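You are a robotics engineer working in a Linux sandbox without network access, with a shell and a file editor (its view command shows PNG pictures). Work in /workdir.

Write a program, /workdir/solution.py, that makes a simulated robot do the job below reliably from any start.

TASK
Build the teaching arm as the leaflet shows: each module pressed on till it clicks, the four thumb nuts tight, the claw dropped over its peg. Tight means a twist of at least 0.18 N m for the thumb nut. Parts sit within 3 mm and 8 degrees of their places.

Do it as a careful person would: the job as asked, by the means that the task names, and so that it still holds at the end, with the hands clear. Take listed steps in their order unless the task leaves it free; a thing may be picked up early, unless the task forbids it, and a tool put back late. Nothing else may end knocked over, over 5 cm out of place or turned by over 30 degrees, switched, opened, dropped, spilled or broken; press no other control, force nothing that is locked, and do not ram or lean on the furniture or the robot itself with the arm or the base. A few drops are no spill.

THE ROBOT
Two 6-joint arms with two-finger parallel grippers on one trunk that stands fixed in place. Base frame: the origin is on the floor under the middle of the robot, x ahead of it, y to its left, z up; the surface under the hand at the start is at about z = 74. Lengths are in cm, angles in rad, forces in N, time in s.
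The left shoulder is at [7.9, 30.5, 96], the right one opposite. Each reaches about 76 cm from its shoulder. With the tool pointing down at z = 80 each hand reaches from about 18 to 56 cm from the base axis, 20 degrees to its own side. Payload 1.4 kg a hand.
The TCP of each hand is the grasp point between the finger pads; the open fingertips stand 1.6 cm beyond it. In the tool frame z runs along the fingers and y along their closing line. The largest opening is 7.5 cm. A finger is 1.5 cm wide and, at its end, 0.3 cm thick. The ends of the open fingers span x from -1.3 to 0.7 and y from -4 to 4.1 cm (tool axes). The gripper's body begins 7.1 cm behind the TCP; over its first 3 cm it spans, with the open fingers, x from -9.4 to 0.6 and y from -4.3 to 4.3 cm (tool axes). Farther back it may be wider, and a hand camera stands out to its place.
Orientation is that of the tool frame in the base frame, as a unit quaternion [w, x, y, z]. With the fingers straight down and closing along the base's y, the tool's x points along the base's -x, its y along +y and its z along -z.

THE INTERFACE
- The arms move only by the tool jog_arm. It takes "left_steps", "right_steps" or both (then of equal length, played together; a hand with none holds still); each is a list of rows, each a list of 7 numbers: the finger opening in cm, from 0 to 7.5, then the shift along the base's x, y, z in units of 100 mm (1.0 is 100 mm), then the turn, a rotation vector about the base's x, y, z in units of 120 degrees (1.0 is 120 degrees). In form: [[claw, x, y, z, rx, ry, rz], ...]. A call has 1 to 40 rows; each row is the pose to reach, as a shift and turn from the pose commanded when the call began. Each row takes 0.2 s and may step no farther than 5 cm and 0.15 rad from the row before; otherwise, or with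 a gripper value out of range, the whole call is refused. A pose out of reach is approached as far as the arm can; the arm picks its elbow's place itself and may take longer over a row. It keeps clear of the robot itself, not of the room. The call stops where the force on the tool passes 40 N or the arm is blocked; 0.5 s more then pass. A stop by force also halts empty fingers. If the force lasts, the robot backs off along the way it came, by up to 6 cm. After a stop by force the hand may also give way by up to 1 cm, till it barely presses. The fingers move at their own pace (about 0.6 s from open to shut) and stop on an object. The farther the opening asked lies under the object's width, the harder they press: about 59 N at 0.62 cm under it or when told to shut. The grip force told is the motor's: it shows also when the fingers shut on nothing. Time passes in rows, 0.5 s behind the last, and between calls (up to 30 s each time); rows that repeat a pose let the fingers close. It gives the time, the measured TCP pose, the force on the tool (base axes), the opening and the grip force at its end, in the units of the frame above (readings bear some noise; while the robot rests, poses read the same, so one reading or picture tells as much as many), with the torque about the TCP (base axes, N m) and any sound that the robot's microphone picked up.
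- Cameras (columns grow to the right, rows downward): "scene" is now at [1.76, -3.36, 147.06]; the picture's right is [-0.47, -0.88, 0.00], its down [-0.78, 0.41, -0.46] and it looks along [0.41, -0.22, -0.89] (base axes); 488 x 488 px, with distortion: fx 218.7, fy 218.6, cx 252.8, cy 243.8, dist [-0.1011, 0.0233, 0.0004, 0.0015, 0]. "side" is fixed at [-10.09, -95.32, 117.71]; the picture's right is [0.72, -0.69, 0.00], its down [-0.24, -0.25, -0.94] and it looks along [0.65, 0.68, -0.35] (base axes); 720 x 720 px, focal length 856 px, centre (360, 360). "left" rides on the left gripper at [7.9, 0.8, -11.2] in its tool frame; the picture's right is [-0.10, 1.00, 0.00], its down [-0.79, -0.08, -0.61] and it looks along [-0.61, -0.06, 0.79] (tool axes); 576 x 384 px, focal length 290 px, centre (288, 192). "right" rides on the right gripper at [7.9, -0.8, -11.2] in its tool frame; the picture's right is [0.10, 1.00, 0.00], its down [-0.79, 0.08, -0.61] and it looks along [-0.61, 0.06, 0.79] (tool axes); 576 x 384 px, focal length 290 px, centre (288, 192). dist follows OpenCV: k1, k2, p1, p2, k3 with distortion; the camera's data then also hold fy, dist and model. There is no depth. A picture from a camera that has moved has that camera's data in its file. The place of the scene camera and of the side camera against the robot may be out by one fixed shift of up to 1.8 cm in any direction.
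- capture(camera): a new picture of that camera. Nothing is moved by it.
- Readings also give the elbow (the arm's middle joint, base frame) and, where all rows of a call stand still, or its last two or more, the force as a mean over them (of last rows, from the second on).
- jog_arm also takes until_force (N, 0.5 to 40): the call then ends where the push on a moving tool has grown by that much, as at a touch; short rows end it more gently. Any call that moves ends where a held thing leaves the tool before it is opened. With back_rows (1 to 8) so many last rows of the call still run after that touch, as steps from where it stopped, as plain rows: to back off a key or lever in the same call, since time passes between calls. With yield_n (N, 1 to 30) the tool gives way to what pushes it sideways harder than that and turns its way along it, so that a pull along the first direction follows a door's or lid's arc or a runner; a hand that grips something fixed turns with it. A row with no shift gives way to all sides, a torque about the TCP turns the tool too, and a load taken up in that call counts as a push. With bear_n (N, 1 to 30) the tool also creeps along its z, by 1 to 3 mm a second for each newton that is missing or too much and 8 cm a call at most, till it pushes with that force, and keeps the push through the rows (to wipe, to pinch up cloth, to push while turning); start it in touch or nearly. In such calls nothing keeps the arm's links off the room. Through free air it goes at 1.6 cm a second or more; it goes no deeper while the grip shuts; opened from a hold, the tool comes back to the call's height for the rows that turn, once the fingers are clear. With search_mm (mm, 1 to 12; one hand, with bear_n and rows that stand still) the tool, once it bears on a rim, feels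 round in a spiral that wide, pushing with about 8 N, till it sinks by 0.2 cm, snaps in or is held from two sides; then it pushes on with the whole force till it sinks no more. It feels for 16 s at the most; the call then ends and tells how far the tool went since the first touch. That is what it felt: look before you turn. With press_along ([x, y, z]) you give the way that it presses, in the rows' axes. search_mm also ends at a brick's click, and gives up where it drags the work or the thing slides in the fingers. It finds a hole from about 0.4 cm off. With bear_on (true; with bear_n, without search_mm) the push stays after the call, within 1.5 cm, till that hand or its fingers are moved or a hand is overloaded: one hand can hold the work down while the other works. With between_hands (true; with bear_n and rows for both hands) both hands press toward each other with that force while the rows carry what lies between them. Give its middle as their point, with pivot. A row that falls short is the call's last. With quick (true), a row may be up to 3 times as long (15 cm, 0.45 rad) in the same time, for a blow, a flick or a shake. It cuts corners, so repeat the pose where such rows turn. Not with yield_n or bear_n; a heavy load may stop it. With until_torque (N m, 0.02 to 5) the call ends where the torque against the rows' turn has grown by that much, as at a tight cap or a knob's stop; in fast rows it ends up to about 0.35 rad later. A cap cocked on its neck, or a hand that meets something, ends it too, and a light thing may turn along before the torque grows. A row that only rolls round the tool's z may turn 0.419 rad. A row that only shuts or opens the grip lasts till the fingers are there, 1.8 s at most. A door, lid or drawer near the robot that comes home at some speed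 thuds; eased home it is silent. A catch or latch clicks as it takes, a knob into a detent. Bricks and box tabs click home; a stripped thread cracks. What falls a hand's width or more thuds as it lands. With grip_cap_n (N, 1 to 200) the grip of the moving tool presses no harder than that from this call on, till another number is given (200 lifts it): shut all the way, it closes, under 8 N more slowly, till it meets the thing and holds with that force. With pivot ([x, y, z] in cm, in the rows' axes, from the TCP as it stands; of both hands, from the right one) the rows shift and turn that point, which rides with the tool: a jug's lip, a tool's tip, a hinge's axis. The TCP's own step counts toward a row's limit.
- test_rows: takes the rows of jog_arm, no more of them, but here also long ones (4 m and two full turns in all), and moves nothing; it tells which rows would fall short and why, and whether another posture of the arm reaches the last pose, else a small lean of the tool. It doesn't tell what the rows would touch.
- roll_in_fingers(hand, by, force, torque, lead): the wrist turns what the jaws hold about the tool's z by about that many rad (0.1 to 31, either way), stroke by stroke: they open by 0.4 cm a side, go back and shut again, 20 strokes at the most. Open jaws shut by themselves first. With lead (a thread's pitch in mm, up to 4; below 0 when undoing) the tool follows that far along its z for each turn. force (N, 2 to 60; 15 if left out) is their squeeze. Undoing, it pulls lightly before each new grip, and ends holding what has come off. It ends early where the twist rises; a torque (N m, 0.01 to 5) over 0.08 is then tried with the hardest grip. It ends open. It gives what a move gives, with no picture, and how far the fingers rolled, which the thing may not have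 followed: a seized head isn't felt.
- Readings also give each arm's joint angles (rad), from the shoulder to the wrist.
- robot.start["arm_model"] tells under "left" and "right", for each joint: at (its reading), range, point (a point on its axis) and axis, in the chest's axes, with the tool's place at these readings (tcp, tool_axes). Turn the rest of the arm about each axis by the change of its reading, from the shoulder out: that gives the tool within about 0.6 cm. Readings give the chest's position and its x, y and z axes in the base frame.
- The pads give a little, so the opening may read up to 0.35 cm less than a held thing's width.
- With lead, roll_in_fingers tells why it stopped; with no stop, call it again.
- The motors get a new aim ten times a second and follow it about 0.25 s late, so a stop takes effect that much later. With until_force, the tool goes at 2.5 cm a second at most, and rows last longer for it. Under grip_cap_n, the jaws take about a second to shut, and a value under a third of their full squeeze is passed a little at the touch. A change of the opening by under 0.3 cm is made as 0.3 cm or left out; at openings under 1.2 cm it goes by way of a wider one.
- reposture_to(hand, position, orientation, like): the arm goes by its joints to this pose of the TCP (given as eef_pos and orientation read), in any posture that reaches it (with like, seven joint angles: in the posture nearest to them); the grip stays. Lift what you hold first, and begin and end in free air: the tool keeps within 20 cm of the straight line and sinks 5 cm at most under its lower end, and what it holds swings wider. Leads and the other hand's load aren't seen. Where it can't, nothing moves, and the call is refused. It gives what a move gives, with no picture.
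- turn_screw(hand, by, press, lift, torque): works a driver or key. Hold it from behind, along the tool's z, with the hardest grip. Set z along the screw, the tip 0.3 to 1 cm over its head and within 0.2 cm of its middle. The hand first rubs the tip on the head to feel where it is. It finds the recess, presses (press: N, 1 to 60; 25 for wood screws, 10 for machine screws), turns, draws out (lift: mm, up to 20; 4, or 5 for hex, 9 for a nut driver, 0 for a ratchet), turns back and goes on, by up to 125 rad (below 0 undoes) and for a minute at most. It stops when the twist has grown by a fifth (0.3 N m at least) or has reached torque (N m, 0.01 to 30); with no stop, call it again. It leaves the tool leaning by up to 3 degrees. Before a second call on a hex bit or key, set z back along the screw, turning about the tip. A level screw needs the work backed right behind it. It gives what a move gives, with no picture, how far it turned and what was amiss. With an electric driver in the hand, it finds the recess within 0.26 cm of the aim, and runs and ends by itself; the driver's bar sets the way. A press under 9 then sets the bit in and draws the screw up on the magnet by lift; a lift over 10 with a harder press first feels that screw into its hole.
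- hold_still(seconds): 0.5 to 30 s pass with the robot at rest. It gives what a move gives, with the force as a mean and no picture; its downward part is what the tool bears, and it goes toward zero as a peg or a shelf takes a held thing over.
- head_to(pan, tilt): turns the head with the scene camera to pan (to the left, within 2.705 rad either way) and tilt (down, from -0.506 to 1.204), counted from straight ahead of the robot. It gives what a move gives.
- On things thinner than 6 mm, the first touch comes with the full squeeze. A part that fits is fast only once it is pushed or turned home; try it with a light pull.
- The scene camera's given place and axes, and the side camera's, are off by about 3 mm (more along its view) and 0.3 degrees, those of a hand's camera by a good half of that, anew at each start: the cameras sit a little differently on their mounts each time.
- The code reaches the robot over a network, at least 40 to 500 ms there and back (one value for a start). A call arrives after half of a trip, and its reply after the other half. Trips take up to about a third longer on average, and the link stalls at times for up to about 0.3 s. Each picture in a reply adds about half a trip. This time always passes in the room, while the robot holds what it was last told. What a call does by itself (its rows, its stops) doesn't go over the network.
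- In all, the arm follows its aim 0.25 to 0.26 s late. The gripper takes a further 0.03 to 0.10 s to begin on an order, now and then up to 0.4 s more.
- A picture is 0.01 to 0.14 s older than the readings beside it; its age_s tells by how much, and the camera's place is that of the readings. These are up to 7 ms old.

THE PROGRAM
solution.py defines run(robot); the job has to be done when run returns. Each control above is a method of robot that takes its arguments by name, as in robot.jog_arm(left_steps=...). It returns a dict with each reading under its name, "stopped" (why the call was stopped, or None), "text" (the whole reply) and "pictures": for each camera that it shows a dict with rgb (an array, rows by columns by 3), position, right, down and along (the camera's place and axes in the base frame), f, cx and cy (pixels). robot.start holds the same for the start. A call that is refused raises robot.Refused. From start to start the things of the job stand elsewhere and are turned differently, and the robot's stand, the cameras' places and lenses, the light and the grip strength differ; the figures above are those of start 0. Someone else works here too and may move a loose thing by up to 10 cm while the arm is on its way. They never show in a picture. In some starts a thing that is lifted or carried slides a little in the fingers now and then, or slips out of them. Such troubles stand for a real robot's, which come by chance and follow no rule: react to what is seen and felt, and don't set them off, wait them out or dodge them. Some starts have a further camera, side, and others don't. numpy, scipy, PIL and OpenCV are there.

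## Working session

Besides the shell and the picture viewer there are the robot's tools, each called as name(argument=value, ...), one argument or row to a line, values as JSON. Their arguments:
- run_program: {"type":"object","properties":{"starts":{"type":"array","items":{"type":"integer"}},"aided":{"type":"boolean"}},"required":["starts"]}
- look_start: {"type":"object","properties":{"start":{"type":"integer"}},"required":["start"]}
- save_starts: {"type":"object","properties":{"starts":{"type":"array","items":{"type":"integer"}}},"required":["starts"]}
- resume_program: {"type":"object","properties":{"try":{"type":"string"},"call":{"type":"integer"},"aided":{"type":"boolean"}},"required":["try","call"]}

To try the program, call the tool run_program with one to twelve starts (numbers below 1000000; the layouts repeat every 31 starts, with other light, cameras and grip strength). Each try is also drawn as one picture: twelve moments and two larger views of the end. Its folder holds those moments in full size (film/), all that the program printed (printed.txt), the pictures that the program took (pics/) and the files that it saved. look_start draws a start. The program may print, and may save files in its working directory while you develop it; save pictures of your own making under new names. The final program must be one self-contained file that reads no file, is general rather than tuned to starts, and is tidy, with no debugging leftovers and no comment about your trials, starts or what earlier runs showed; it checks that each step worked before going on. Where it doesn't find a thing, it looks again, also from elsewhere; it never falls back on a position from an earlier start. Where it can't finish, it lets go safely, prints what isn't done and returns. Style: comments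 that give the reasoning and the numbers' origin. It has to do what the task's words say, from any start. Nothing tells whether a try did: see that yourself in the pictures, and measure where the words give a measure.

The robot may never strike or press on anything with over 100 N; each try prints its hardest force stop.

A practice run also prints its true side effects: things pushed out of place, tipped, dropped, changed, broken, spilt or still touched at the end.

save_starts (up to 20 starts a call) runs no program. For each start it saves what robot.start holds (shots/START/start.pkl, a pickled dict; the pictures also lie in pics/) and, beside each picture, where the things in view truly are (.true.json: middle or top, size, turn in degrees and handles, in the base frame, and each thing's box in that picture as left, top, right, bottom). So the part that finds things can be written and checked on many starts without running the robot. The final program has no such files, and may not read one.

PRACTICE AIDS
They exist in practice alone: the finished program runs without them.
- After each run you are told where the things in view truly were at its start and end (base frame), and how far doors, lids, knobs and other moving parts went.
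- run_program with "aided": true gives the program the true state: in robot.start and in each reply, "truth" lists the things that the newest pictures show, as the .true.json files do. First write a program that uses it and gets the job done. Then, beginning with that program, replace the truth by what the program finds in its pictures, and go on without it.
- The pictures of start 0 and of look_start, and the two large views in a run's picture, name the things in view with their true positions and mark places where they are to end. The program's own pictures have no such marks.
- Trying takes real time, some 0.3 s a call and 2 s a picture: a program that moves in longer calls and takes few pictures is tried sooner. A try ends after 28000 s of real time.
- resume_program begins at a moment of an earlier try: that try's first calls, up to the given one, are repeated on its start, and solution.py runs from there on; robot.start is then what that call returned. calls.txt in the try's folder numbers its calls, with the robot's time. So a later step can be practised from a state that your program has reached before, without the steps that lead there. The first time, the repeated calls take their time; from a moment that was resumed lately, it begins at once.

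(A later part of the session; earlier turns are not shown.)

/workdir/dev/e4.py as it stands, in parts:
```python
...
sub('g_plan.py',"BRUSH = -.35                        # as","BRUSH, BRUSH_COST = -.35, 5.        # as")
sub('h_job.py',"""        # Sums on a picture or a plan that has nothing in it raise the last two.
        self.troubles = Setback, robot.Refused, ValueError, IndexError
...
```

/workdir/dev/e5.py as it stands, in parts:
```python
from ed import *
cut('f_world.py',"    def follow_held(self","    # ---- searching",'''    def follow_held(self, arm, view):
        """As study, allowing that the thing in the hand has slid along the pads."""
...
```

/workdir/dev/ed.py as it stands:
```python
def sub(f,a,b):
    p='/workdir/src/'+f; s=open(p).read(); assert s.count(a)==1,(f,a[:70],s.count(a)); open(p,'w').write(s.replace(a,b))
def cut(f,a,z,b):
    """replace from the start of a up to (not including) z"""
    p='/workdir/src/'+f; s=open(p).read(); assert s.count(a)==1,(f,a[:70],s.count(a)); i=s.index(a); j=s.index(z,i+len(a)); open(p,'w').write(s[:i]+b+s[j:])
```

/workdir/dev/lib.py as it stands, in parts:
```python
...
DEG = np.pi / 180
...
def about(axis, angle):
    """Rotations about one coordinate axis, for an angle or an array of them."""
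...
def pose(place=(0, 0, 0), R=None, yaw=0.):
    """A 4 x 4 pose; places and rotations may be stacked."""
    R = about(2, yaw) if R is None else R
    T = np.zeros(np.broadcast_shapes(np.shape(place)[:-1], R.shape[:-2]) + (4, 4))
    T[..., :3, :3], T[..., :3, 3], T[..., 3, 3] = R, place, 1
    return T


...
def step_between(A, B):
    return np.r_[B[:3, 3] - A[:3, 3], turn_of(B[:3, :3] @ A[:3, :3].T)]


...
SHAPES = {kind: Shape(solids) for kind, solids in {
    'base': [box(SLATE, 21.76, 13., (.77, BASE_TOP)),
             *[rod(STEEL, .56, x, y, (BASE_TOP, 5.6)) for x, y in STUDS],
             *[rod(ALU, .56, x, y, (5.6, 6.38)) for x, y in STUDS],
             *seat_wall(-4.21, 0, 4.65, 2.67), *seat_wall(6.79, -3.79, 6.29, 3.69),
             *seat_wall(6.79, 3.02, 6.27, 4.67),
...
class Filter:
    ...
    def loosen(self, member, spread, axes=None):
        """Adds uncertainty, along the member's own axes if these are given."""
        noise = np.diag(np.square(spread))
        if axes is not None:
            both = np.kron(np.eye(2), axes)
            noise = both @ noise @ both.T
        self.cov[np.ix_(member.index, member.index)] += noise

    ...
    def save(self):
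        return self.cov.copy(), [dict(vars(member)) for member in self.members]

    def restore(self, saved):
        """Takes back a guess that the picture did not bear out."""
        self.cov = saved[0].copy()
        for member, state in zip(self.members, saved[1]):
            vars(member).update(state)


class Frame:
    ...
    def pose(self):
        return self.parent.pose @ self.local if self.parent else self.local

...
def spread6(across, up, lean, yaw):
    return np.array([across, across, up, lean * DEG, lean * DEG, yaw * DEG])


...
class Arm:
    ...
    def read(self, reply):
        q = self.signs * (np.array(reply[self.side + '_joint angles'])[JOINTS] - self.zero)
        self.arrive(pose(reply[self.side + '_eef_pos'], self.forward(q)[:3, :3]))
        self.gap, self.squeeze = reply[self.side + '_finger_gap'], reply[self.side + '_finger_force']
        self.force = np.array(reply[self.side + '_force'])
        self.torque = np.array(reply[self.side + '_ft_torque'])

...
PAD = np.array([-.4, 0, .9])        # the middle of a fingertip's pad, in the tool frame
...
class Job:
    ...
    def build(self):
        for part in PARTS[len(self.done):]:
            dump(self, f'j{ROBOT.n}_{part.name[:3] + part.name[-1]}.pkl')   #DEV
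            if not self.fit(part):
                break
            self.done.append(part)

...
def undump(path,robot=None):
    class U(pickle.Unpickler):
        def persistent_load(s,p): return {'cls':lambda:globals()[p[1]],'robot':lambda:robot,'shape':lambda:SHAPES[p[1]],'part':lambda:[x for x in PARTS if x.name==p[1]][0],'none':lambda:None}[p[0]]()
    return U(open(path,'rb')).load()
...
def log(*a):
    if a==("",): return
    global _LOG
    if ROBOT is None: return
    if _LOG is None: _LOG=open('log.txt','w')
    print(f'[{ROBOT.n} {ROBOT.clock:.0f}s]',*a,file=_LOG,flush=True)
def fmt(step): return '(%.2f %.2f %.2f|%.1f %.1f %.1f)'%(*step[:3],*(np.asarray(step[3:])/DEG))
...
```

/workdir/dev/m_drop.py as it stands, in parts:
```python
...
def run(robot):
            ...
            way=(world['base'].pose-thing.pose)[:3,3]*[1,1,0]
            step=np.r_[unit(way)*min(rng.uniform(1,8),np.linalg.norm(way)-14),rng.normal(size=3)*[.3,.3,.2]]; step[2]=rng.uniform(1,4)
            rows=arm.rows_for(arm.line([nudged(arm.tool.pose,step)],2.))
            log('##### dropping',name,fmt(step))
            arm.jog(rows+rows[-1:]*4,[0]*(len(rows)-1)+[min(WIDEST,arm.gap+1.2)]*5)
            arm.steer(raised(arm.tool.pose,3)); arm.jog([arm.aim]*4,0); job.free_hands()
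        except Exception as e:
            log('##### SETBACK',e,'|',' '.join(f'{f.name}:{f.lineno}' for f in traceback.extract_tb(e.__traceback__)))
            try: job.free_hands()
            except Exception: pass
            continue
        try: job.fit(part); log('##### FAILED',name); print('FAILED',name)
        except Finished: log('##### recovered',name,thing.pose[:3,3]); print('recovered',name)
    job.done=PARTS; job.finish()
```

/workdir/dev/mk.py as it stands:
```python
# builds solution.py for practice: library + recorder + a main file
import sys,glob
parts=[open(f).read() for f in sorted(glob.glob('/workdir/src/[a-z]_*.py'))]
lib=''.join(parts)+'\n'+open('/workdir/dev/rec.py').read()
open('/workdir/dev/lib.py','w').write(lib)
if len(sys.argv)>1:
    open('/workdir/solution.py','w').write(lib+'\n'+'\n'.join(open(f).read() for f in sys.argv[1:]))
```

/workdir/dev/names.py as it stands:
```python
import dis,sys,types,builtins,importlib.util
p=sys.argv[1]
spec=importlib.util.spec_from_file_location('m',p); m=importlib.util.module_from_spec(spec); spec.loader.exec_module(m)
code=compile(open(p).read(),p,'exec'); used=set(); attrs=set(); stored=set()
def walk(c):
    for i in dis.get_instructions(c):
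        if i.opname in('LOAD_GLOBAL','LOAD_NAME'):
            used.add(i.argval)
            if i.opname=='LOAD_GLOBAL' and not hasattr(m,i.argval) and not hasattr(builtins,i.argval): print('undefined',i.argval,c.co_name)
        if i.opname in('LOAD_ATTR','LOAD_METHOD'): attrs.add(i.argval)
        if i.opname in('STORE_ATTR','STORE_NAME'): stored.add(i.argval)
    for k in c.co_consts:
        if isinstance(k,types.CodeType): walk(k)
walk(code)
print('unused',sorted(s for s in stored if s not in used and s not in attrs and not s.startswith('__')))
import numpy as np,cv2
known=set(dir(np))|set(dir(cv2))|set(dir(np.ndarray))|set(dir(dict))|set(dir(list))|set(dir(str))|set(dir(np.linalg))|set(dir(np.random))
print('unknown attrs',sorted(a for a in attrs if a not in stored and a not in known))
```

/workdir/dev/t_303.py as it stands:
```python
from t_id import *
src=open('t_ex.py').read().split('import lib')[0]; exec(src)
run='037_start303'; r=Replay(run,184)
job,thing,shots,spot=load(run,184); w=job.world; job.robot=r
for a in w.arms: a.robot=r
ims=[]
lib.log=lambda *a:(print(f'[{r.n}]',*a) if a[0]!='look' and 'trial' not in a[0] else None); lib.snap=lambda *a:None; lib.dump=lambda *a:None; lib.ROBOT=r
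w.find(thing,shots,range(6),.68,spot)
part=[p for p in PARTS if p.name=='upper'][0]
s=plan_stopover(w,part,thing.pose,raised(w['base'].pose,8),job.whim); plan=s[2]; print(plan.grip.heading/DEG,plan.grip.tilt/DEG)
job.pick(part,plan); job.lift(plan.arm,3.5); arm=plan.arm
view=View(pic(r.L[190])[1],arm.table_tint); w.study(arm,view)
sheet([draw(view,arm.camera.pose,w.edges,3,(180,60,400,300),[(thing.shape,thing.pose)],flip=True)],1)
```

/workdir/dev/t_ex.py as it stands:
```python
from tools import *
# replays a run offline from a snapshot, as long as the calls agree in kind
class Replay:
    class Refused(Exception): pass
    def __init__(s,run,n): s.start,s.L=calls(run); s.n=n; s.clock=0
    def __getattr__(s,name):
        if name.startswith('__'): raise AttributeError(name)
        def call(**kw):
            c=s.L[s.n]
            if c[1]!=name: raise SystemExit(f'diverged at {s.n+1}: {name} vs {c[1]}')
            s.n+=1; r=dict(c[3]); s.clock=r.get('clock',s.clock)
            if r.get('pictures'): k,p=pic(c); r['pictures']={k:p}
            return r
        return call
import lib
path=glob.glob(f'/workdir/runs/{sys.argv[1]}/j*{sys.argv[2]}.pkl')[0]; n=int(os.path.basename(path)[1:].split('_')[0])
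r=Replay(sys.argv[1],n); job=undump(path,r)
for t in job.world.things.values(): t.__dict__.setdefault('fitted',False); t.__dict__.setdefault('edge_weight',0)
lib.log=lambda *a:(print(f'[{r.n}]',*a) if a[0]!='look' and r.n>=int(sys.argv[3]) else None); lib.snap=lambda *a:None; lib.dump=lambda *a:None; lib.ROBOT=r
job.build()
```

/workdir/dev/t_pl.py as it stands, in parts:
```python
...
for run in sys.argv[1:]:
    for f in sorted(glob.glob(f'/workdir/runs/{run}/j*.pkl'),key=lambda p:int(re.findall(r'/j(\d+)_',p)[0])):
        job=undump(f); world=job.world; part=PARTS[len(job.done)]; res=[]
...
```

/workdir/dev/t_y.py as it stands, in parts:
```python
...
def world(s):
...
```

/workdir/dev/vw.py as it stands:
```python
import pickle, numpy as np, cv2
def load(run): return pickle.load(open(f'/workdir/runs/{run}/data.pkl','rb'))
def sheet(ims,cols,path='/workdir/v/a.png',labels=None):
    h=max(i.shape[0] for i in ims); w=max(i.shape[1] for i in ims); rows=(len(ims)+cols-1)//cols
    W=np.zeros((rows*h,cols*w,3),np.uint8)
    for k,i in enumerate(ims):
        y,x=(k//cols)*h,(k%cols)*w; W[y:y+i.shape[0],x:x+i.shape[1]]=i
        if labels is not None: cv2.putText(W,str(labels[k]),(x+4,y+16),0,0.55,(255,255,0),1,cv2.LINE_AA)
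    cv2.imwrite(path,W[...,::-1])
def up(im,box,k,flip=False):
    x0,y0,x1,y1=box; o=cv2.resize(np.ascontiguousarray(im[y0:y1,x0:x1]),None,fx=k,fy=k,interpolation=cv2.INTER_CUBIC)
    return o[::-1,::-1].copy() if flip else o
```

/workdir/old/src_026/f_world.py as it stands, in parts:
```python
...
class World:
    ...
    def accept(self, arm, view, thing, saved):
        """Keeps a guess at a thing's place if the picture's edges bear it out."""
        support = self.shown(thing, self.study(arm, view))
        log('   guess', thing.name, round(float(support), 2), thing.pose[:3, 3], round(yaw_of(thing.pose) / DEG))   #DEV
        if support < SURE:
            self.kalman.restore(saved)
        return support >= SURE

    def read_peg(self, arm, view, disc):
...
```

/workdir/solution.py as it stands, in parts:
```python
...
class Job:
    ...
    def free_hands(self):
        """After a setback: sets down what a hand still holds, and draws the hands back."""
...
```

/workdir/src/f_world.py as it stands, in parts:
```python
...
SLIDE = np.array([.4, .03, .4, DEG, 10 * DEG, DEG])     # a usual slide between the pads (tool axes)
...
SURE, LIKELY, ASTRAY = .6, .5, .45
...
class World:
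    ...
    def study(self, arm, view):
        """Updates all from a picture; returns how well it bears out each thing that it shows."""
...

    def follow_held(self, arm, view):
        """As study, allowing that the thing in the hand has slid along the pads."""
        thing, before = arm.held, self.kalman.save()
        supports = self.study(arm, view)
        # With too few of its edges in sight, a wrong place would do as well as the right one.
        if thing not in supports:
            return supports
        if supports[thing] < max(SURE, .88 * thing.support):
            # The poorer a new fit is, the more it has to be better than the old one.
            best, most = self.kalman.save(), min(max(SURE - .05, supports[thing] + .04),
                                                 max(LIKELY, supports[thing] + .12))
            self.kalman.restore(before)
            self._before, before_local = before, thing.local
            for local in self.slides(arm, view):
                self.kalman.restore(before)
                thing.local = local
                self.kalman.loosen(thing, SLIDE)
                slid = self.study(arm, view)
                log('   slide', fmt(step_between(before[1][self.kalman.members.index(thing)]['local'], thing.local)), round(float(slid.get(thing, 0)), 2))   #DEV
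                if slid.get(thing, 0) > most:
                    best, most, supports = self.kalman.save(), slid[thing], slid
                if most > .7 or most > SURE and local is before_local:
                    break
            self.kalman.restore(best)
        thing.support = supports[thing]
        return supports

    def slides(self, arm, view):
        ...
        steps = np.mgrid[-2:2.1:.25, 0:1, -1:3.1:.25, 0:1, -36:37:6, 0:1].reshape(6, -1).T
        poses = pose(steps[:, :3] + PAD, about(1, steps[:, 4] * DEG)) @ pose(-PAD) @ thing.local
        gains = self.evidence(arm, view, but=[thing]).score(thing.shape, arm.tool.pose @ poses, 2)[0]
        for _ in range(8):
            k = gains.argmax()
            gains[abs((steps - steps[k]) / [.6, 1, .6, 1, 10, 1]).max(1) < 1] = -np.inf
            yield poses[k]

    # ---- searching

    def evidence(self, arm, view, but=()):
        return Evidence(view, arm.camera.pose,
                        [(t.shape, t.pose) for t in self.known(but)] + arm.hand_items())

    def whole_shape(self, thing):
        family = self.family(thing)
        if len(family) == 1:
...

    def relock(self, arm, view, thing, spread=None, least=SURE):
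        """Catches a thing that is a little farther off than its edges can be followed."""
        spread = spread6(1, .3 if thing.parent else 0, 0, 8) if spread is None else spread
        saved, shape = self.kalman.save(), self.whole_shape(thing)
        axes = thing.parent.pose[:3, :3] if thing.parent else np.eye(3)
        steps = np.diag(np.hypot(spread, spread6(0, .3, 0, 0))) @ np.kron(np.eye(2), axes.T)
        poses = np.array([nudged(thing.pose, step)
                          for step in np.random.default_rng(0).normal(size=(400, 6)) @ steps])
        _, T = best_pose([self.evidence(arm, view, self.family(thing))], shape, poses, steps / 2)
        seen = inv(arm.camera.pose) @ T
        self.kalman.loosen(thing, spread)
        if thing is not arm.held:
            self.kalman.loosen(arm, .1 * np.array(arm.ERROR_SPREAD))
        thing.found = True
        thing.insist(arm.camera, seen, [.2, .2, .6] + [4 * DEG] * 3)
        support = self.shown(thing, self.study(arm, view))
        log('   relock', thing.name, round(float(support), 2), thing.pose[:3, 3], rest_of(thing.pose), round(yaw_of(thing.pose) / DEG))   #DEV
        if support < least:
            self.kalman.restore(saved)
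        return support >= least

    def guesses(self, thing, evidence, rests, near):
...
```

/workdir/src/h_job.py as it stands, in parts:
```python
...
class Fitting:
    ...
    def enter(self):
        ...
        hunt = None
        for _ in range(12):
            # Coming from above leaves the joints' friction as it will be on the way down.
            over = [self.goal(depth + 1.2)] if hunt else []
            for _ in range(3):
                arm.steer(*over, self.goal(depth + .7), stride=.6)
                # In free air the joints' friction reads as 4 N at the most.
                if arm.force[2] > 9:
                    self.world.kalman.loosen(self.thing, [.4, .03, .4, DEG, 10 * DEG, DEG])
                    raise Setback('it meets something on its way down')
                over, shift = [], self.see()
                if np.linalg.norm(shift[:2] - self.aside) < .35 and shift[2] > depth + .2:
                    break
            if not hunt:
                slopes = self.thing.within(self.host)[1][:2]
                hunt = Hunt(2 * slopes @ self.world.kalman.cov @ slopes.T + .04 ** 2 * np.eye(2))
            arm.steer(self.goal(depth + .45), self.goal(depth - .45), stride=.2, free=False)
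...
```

```bash
cd /workdir/dev; cat > /tmp/e1.py <<'EOF'
import sys; sys.path.insert(0,'/workdir/dev')
from ed import *
cut('f_world.py','    def follow_held(self, arm, view):','    # ---- searching','''    def follow_held(self, arm, view):
        """As study, allowing that the thing in the hand has slid along the pads."""
        thing, before = arm.held, self.kalman.save()
        supports = self.study(arm, view)
        # With too few of its edges in sight, a wrong place would do as well as the right one.
        if thing not in supports:
            return supports
        if supports[thing] < max(SURE, .88 * thing.support):
            best, least, most = self.kalman.save(), max(SURE - .05, supports[thing] + .04), 0
            # Its weight draws it straight down, and edges are caught from half such a step off.
            for fall, roll in itertools.product((0, .7, 1.4, 2.1), (0, 12 * DEG, -12 * DEG)):
                self.kalman.restore(before)
                pad = PAD - fall * arm.tool.pose[2, :3] * [1, 0, 1]
                thing.local = pose(pad, about(1, roll)) @ pose(-PAD) @ thing.local
                self.kalman.loosen(thing, SLIDE)
                slid = self.study(arm, view)
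                support = slid.get(thing, 0)
                log('   slide', fall, round(roll / DEG), fmt(step_between(before[1][self.kalman.members.index(thing)]['local'], thing.local)), round(float(support), 2), round(float(thing.edge_weight)), 'least %.2f' % least)   #DEV
                if support > least and support * thing.edge_weight > most:
                    best, most, supports = self.kalman.save(), support * thing.edge_weight, slid
                if supports[thing] > SURE:
                    break
            self.kalman.restore(best)
        thing.support = supports[thing]
        return supports

''')
cut('f_world.py','    def relock(self, arm, view, thing, spread=None, least=SURE):','        saved, shape =','''    def relock(self, arm, view, thing):
        """Catches a thing that is a little farther off than its edges can be followed."""
        spread = spread6(1, .3 if thing.parent else 0, 0, 8)
''')
sub('f_world.py','''        if thing is not arm.held:
            self.kalman.loosen(arm, .1 * np.array(arm.ERROR_SPREAD))
''','''        self.kalman.loosen(arm, .1 * np.array(arm.ERROR_SPREAD))
''')
sub('f_world.py','''        if support < least:
            self.kalman.restore(saved)
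        return support >= least
''','''        if support < SURE:
            self.kalman.restore(saved)
        return support >= SURE
''')
sub('h_job.py','self.world.kalman.loosen(self.thing, [.4, .03, .4, DEG, 10 * DEG, DEG])','self.world.kalman.loosen(self.thing, SLIDE)')
EOF
python /tmp/e1.py; python mk.py; time python t_303.py; grep -n "SLID" ../runs/03[3567]_*/log.txt | cut -c1-200 | head -70
```

```text
90.0 14.999999999999998
[186]   approach (2.18 -0.12 -7.79|0.0 -0.4 0.3) moved (-0.01 -0.01 0.00|-0.0 -0.0 -0.0)
[188]   approach (0.41 0.11 -2.31|0.2 0.4 -0.3) moved (-0.01 -0.00 0.00|0.0 -0.0 -0.1)
[189]   gripped 2.86 54.8 [ 6.2 -2.3  3.6] (-0.39 0.03 -0.17|0.1 0.7 0.2)
[191]    slide 0 0 (-0.02 -0.00 -0.01|0.0 -0.0 -0.0) 0.38 137 least 0.55
[191]    slide 0 12 (0.22 -0.00 -0.20|0.0 12.0 0.0) 0.41 119 least 0.55
[191]    slide 0 -12 (-0.55 -0.09 0.62|1.4 -11.7 -0.7) 0.73 183 least 0.55
[191]   lifted (-0.55 -0.09 0.62|1.4 -11.7 -0.7) 0.73 2.83
../runs/033_start189/log.txt:184:[174 251s]    SLID (-0.31 -0.02 0.12|-0.1 -5.0 0.0) 0.5101814621685756 0.5536129648912318
../runs/033_start196/log.txt:129:[118 184s]    SLID (0.11 -0.00 0.02|-0.1 -0.7 0.0) 0.6442895699323399 0.7759593532002113
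../runs/033_start196/log.txt:217:[195 291s]    SLID (-0.06 0.01 -0.23|-0.1 -3.3 -0.2) 0.5042326550489384 0.7934491486290204
../runs/033_start196/log.txt:222:[198 297s]    SLID (-0.08 0.00 -0.28|0.2 -4.3 -0.0) 0.4607372027528744 0.7810547955318449
../runs/033_start203/log.txt:198:[174 298s]    SLID (-0.07 0.01 -0.17|1.6 0.1 -0.9) 0.3419013908737518 0.7352188359362892
../runs/033_start204/log.txt:167:[149 284s]    SLID (0.16 0.00 0.13|-0.1 0.4 0.0) 0.32155244088036766 0.7481335266251804
../runs/033_start205/log.txt:80:[71 110s]    SLID (1.11 0.01 1.31|-0.1 8.4 0.6) 0.2538500759523256 0.7635859409053752
../runs/033_start205/log.txt:160:[143 222s]    SLID (0.25 0.00 -0.01|0.0 3.6 -0.0) 0.6242679319434059 0.7790522218539088
../runs/033_start205/log.txt:193:[170 263s]    SLID (0.00 0.00 -0.01|0.0 0.2 -0.0) None 0.5942637527762862
../runs/033_start205/log.txt:252:[216 337s]    SLID (-0.03 0.00 -0.31|2.0 -0.8 -0.5) 0.3392200498953058 0.7903283697213827
../runs/033_start208/log.txt:286:[259 368s]    SLID (-0.04 -0.01 -0.32|2.0 -1.1 -0.4) 0.24735718917719104 0.7122083784511936
../runs/033_start210/log.txt:144:[125 208s]    SLID (-0.99 -0.00 -0.82|0.8 -17.9 0.2) None 0.6230040480697264
../runs/033_start211/log.txt:208:[187 285s]    SLID (-0.03 -0.02 -0.30|1.8 -1.7 -0.1) 0.23238249722295384 0.7501138515825124
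../runs/033_start211/log.txt:755:[782 1323s]    SLID (0.14 0.00 -0.13|0.1 0.9 -0.1) 0.5793154569387468 0.6241367405986186
../runs/033_start214/log.txt:197:[171 289s]    SLID (-0.07 0.00 -0.23|0.3 -3.0 -0.1) 0.4633480729167083 0.726239943134803
../runs/033_start214/log.txt:588:[588 1175s]    SLID (0.17 0.01 0.66|-0.0 0.6 0.2) 0.22795917715369313 0.8309973839962521
../runs/035_start219/log.txt:184:[168 246s]    SLID (-0.02 0.00 -0.02|-0.1 -0.4 0.0) 0.55892016479124 0.6165137195842755
../runs/035_start219/log.txt:229:[207 303s]    SLID (-0.07 -0.00 -0.26|0.0 -3.8 0.1) 0.45954189884519936 0.7806811593821561
../runs/035_start219/log.txt:651:[657 1127s]    SLID (0.09 -0.00 0.14|0.2 -0.8 0.1) 0.5750139540191047 0.7524780678552545
../runs/035_start221/log.txt:118:[108 219s]    SLID (-0.29 -0.00 -0.05|0.0 -7.0 -0.0) 0.49016567517815474 0.5847697788472953
../runs/035_start221/log.txt:200:[178 357s]    SLID (-0.02 0.00 -0.25|1.6 -0.4 -0.5) 0.3051441424634805 0.745146950327389
../runs/035_start224/log.txt:243:[219 324s]    SLID (-0.08 0.01 -0.18|0.0 -3.1 -0.1) 0.4444900297524849 0.7055166559734519
../runs/035_start226/log.txt:81:[66 101s]    SLID (0.07 -0.01 0.47|-0.0 -3.6 -0.2) 0.27191026088446324 0.7718479681211712
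../runs/035_start226/log.txt:706:[700 1235s]    SLID (0.01 0.00 0.14|0.3 -2.9 -0.8) 0.3172734775461974 0.6927634977658959
../runs/035_start230/log.txt:271:[246 386s]    SLID (-0.04 -0.00 -0.22|-0.1 -3.1 0.1) 0.49853935422003764 0.775847441005042
../runs/035_start230/log.txt:276:[249 393s]    SLID (-0.04 -0.00 -0.26|0.2 -3.1 0.1) 0.459101221372577 0.7832602610611062
../runs/035_start230/log.txt:316:[276 441s]    SLID (-0.03 -0.01 -0.31|0.1 23.2 -0.9) 0.37947116840457623 0.8165502101921589
../runs/035_start230/log.txt:758:[728 1294s]    SLID (0.23 -0.00 0.31|0.1 -0.1 -0.3) 0.3923657671332192 0.7659275121397242
../runs/035_start233/log.txt:208:[181 291s]    SLID (-0.06 0.00 -0.14|0.4 -1.3 -0.3) 0.5487509323643569 0.7653105547299986
../runs/035_start236/log.txt:163:[149 211s]    SLID (0.10 -0.00 0.14|-0.0 0.4 0.0) 0.49964687717157696 0.7067633901781654
../runs/035_start243/log.txt:248:[212 351s]    SLID (0.11 -0.00 0.18|-0.4 2.5 0.1) 0.5348987853678361 0.7026977353365641
../runs/035_start243/log.txt:262:[223 367s]    SLID (-0.02 -0.01 -0.25|2.1 -0.1 -0.3) 0.31099019915202475 0.7034204756375891
../runs/035_start243/log.txt:726:[715 1286s]    SLID (0.32 0.00 0.25|0.0 3.0 0.1) 0.3626776648292438 0.6558575408929147
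../runs/035_start247/log.txt:255:[226 339s]    SLID (-0.10 0.01 -0.20|0.2 -3.0 -0.3) 0.49826771663593883 0.8090864351910968
../runs/036_start249/log.txt:738:[727 1320s]    SLID (0.17 0.01 0.30|0.2 2.0 -0.1) 0.4073882569599863 0.7798151271652789
../runs/036_start252/log.txt:60:[55 95s]    SLID (0.28 -0.00 0.66|0.0 9.1 -0.0) 0.42548818410154415 0.5527364811476563
../runs/036_start252/log.txt:130:[120 214s]    SLID (-0.22 -0.00 -0.13|-0.1 1.3 0.0) 0.5333445567182712 0.6027452329412331
../runs/036_start252/log.txt:240:[218 378s]    SLID (-0.09 0.00 -0.20|0.2 -3.3 -0.3) 0.47168335456575605 0.7761343659759612
../runs/036_start252/log.txt:245:[221 385s]    SLID (-0.06 -0.00 -0.27|0.2 -3.7 -0.1) 0.4611039435546245 0.7772328051064092
../runs/036_start252/log.txt:699:[687 1362s]    SLID (0.32 -0.01 0.30|0.1 1.8 -0.1) 0.2124085114975296 0.7550474644273374
../runs/036_start257/log.txt:223:[202 376s]    SLID (-0.13 0.01 -0.29|0.1 -3.6 -0.4) 0.3814781148286371 0.805456928742771
../runs/036_start257/log.txt:228:[205 383s]    SLID (-0.11 0.01 -0.26|0.4 -3.7 -0.2) 0.430804013414325 0.7956335363917356
../runs/036_start257/log.txt:648:[634 1316s]    SLID (0.11 0.00 0.27|0.1 -0.6 -0.2) 0.4163897803944543 0.8037577166133043
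../runs/036_start259/log.txt:321:[166 382s]    SLID (0.10 -0.01 0.14|-0.1 -0.1 0.0) 0.6281774162684226 0.7775717022315085
../runs/036_start259/log.txt:406:[238 529s]    SLID (-0.13 0.01 -0.20|-0.4 -3.0 0.2) 0.4003258558285468 0.7581132924955832
../runs/036_start261/log.txt:102:[81 142s]    SLID (0.49 -0.01 2.08|0.1 0.4 0.0) 0.38534190893768155 0.8127655532838511
../runs/036_start264/log.txt:239:[212 331s]    SLID (-0.09 0.00 -0.17|-0.0 -2.9 -0.0) 0.5587637388266423 0.7811539859562624
../runs/036_start265/log.txt:178:[154 293s]    SLID (0.22 -0.00 0.05|0.0 0.1 -0.0) 0.556839256734825 0.755916073367723
../runs/036_start265/log.txt:611:[586 1180s]    SLID (0.01 -0.01 -0.23|-0.9 15.7 -3.3) 0.37965138512154106 0.7881963641832309
../runs/036_start265/log.txt:808:[770 1556s]    SLID (-0.37 -0.01 -0.24|0.7 -6.3 -0.4) 0.5089778020650624 0.5911278496377049
../runs/036_start271/log.txt:971:[950 1698s]    SLID (1.53 -0.09 1.66|1.3 4.9 -0.4) 0.21478552206109738 0.7474025919846359
../runs/036_start275/log.txt:285:[248 371s]    SLID (-0.02 -0.01 -0.29|1.4 -2.1 -0.2) 0.27229322175929027 0.75719806880763
../runs/037_start300/log.txt:95:[48 89s]    SLID (0.13 -0.00 0.09|-0.0 3.3 0.0) 0.3337476024751954 0.6229993065767467
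../runs/037_start301/log.txt:143:[96 217s]    SLID (0.31 -0.01 0.54|0.4 2.9 -0.2) 0.29790424444702224 0.8102849155856787
../runs/037_start303/log.txt:542:[193 531s]    SLID (0.23 -0.09 1.26|0.6 36.0 -1.5) 0.3070604189550546 0.45974456950184817
../runs/037_start303/log.txt:605:[231 628s]    SLID (-0.18 0.00 -0.10|0.0 -3.2 0.1) 0.6585429834830014 0.8057674867502089
../runs/037_start310/log.txt:149:[116 219s]    SLID (0.12 -0.00 0.19|0.0 0.8 -0.1) 0.5247754340304844 0.7979916489891342
../runs/037_start311/log.txt:111:[75 238s]    SLID (0.26 -0.01 0.15|-0.1 1.1 0.1) 0.3103887086056671 0.7065085115984959
../runs/037_start311/log.txt:246:[175 443s]    SLID (0.07 -0.00 0.19|0.2 1.3 0.1) 0.6304198966050755 0.7440012663312934
real	0m4.053s
user	0m3.767s
sys	0m0.206s
```

```bash
cd /workdir/dev; cat > t_sl.py <<'EOF'
from tools import *
src=open('t_ex.py').read().split('import lib')[0]; exec(src)
import lib
for arg in sys.argv[1:]:
    run,call=arg.split(':'); call=int(call)
    snaps=[(int(os.path.basename(p)[1:].split('_')[0]),p) for p in glob.glob(f'/workdir/runs/{run}/j*.pkl') if 'tig' not in p]
    n,path=max(s for s in snaps if s[0]<call)
    print('==',arg,os.path.basename(path))
    r=Replay(run,n); job=undump(path,r)
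    for t in job.world.things.values(): t.__dict__.setdefault('fitted',False); t.__dict__.setdefault('edge_weight',0); t.shape=lib.SHAPES[t.kind]
    def lg(*a):
        if r.n>call+1: raise SystemExit('done')
        if r.n>=call and 'slide' in a[0]: print(f'[{r.n}]',*a)
    lib.log=lg; lib.snap=lambda *a:None; lib.dump=lambda *a:None; lib.ROBOT=r
    try: job.build()
    except SystemExit as e: print(e)
    except Exception as e: print('ERR',repr(e))
EOF
python t_sl.py 036_start261:81 036_start271:950 036_start252:55 036_start265:770 035_start226:66 033_start205:71 033_start210:125 033_start214:588 035_start221:108 2>&1 | cut -c1-150
```

```text
== 036_start261:81 j62_sero.pkl
diverged at 74: jog_arm vs capture
== 036_start271:950 j943_shor.pkl
[950]    slide 0 0 (-0.01 -0.00 -0.01|-0.0 0.0 -0.1) 0.25 135 least 0.55
[950]    slide 0 12 (0.26 -0.00 -0.26|-0.0 12.0 -0.0) 0.24 142 least 0.55
[950]    slide 0 -12 (-0.33 -0.00 0.18|-0.0 -12.0 0.0) 0.24 138 least 0.55
[950]    slide 0.7 0 (0.39 -0.00 0.57|0.0 0.0 -0.0) 0.3 147 least 0.55
[950]    slide 0.7 12 (0.66 -0.00 0.32|-0.1 12.0 -0.1) 0.21 126 least 0.55
[950]    slide 0.7 -12 (0.07 -0.00 0.75|0.0 -12.0 0.0) 0.31 148 least 0.55
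[950]    slide 1.4 0 (0.79 -0.00 1.14|-0.0 0.0 -0.0) 0.3 151 least 0.55
[950]    slide 1.4 12 (1.06 -0.00 0.90|-0.0 12.0 -0.0) 0.26 157 least 0.55
[950]    slide 1.4 -12 (0.47 -0.00 1.33|-0.0 -12.0 -0.0) 0.45 147 least 0.55
[950]    slide 2.1 0 (1.59 -0.06 1.72|0.6 7.6 -0.6) 0.77 160 least 0.55
done
== 036_start252:55 j44_baty.pkl
[55]    slide 0 0 (0.28 -0.00 0.66|-0.0 9.1 -0.0) 0.55 88 least 0.55
[55]    slide 0 12 (0.32 -0.00 0.62|0.1 9.1 0.0) 0.83 83 least 0.55
done
== 036_start265:770 j733_uppr.pkl
upper: stopped in row 8 (right hand): the held thing left the tool; the commanded pose is now the measured one
[770]    slide 0 0 (0.00 0.00 0.00|-0.0 0.0 -0.0) 0.17 194 least 0.55
[770]    slide 0 12 (-0.75 0.00 0.22|-0.2 12.0 -0.0) 0.19 196 least 0.55
[770]    slide 0 -12 (0.78 0.00 -0.05|0.0 -12.0 -0.0) 0.17 190 least 0.55
[770]    slide 0.7 0 (0.12 0.00 0.69|0.2 0.0 -0.1) 0.18 187 least 0.55
[770]    slide 0.7 12 (-0.63 0.00 0.91|-0.5 12.0 0.0) 0.2 199 least 0.55
[770]    slide 0.7 -12 (0.90 0.00 0.63|0.0 -12.0 -0.0) 0.15 187 least 0.55
[770]    slide 1.4 0 (0.25 0.00 1.38|-0.3 0.0 -0.0) 0.2 178 least 0.55
[770]    slide 1.4 12 (-0.50 0.00 1.60|0.2 12.1 -0.1) 0.21 192 least 0.55
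[770]    slide 1.4 -12 (1.03 0.00 1.32|0.0 -12.0 -0.0) 0.16 179 least 0.55
[770]    slide 2.1 0 (0.37 0.00 2.07|-0.3 0.1 -0.0) 0.2 180 least 0.55
[770]    slide 2.1 12 (-0.38 0.00 2.29|0.2 12.1 -0.1) 0.2 193 least 0.55
[770]    slide 2.1 -12 (1.15 0.00 2.01|0.2 -12.0 -0.0) 0.21 166 least 0.55
done
== 035_start226:66 j57_sero.pkl
[66]    slide 0 0 (0.07 -0.01 0.47|-0.0 -3.5 -0.2) 0.77 158 least 0.55
done
== 033_start205:71 j62_sero.pkl
[71]    slide 0 0 (0.02 -0.00 -0.04|0.0 0.0 -0.0) 0.34 164 least 0.55
[71]    slide 0 12 (0.40 -0.00 -0.31|-0.1 12.0 0.0) 0.42 163 least 0.55
[71]    slide 0 -12 (-0.54 0.00 -0.67|0.2 -26.7 0.1) 0.46 157 least 0.55
[71]    slide 0.7 0 (0.31 -0.00 0.60|-0.0 0.0 0.0) 0.33 147 least 0.55
[71]    slide 0.7 12 (0.69 -0.00 0.33|0.0 12.0 0.0) 0.4 134 least 0.55
[71]    slide 0.7 -12 (-0.78 0.01 0.96|-0.6 -26.7 0.3) 0.5 142 least 0.55
[71]    slide 1.4 0 (1.21 0.00 1.20|-0.1 9.3 0.3) 0.75 156 least 0.55
done
== 033_start210:125 j110_spa2.pkl
done
== 033_start214:588 j579_disc.pkl
[588]    slide 0 0 (0.17 0.01 0.66|-0.0 0.6 0.2) 0.83 100 least 0.55
done
== 035_start221:108 j92_spa1.pkl
[108]    slide 0 0 (-0.30 -0.00 -0.04|-0.0 -7.1 -0.0) 0.59 18 least 0.55
[108]    slide 0 12 (0.04 -0.00 -0.47|-0.1 13.6 0.1) 0.58 14 least 0.55
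[108]    slide 0 -12 (-0.46 -0.01 0.20|-0.1 -7.5 0.0) 0.58 13 least 0.55
[108]    slide 0.7 0 (-0.03 -0.00 0.32|-0.2 4.4 0.1) 0.55 12 least 0.55
[108]    slide 0.7 12 (0.54 0.00 0.16|-0.0 16.4 -0.0) 0.45 11 least 0.55
[108]    slide 0.7 -12 (-0.10 -0.00 0.95|-0.1 -11.8 0.0) 0.49 16 least 0.55
[108]    slide 1.4 0 (0.69 0.00 1.22|-0.0 0.0 -0.0) 0.43 13 least 0.55
[108]    slide 1.4 12 (1.11 0.00 0.86|-0.0 12.0 -0.0) 0.4 10 least 0.55
[108]    slide 1.4 -12 (0.21 0.00 1.59|-0.1 -12.3 0.0) 0.47 14 least 0.55
[108]    slide 2.1 0 (1.15 0.00 2.03|-0.1 0.1 0.0) 0.46 12 least 0.55
[108]    slide 2.1 12 (1.62 0.00 1.66|-0.1 13.7 0.1) 0.48 11 least 0.55
[108]    slide 2.1 -12 (0.60 0.00 2.25|0.1 -13.0 -0.1) 0.45 15 least 0.55
done
```

```bash
cd /workdir/dev; python - <<'EOF'
s=open('m_drop.py').read()
s=s.replace("""            try: job.free_hands()
            except Exception: pass
            continue""","""            try: job.free_hands()
            except Exception: pass
            if any(a.held for a in world.arms): break
            continue""")
open('m_drop.py','w').write(s)
EOF
python mk.py m_drop.py; python names.py /workdir/solution.py; cp -r ../src ../old/src_038
```

```text
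unused ['_ex', 'blame', 'io', 'merit', 'persistent_id', 'persistent_load', 'spread', 'undump']
unknown attrs ['Pickler', 'Unpickler', '__traceback__', '_getframe', 'as_matrix', 'boss', 'cache', 'closing', 'co_name', 'equations', 'extract_tb', 'f_code', 'flush', 'format_exc', 'getcwd', 'groupby', 'jog_arm', 'lineno', 'makedirs', 'namedtuple', 'process_time', 'product', 'release', 'spare', 'spin', 'top', 'x', 'y']
```

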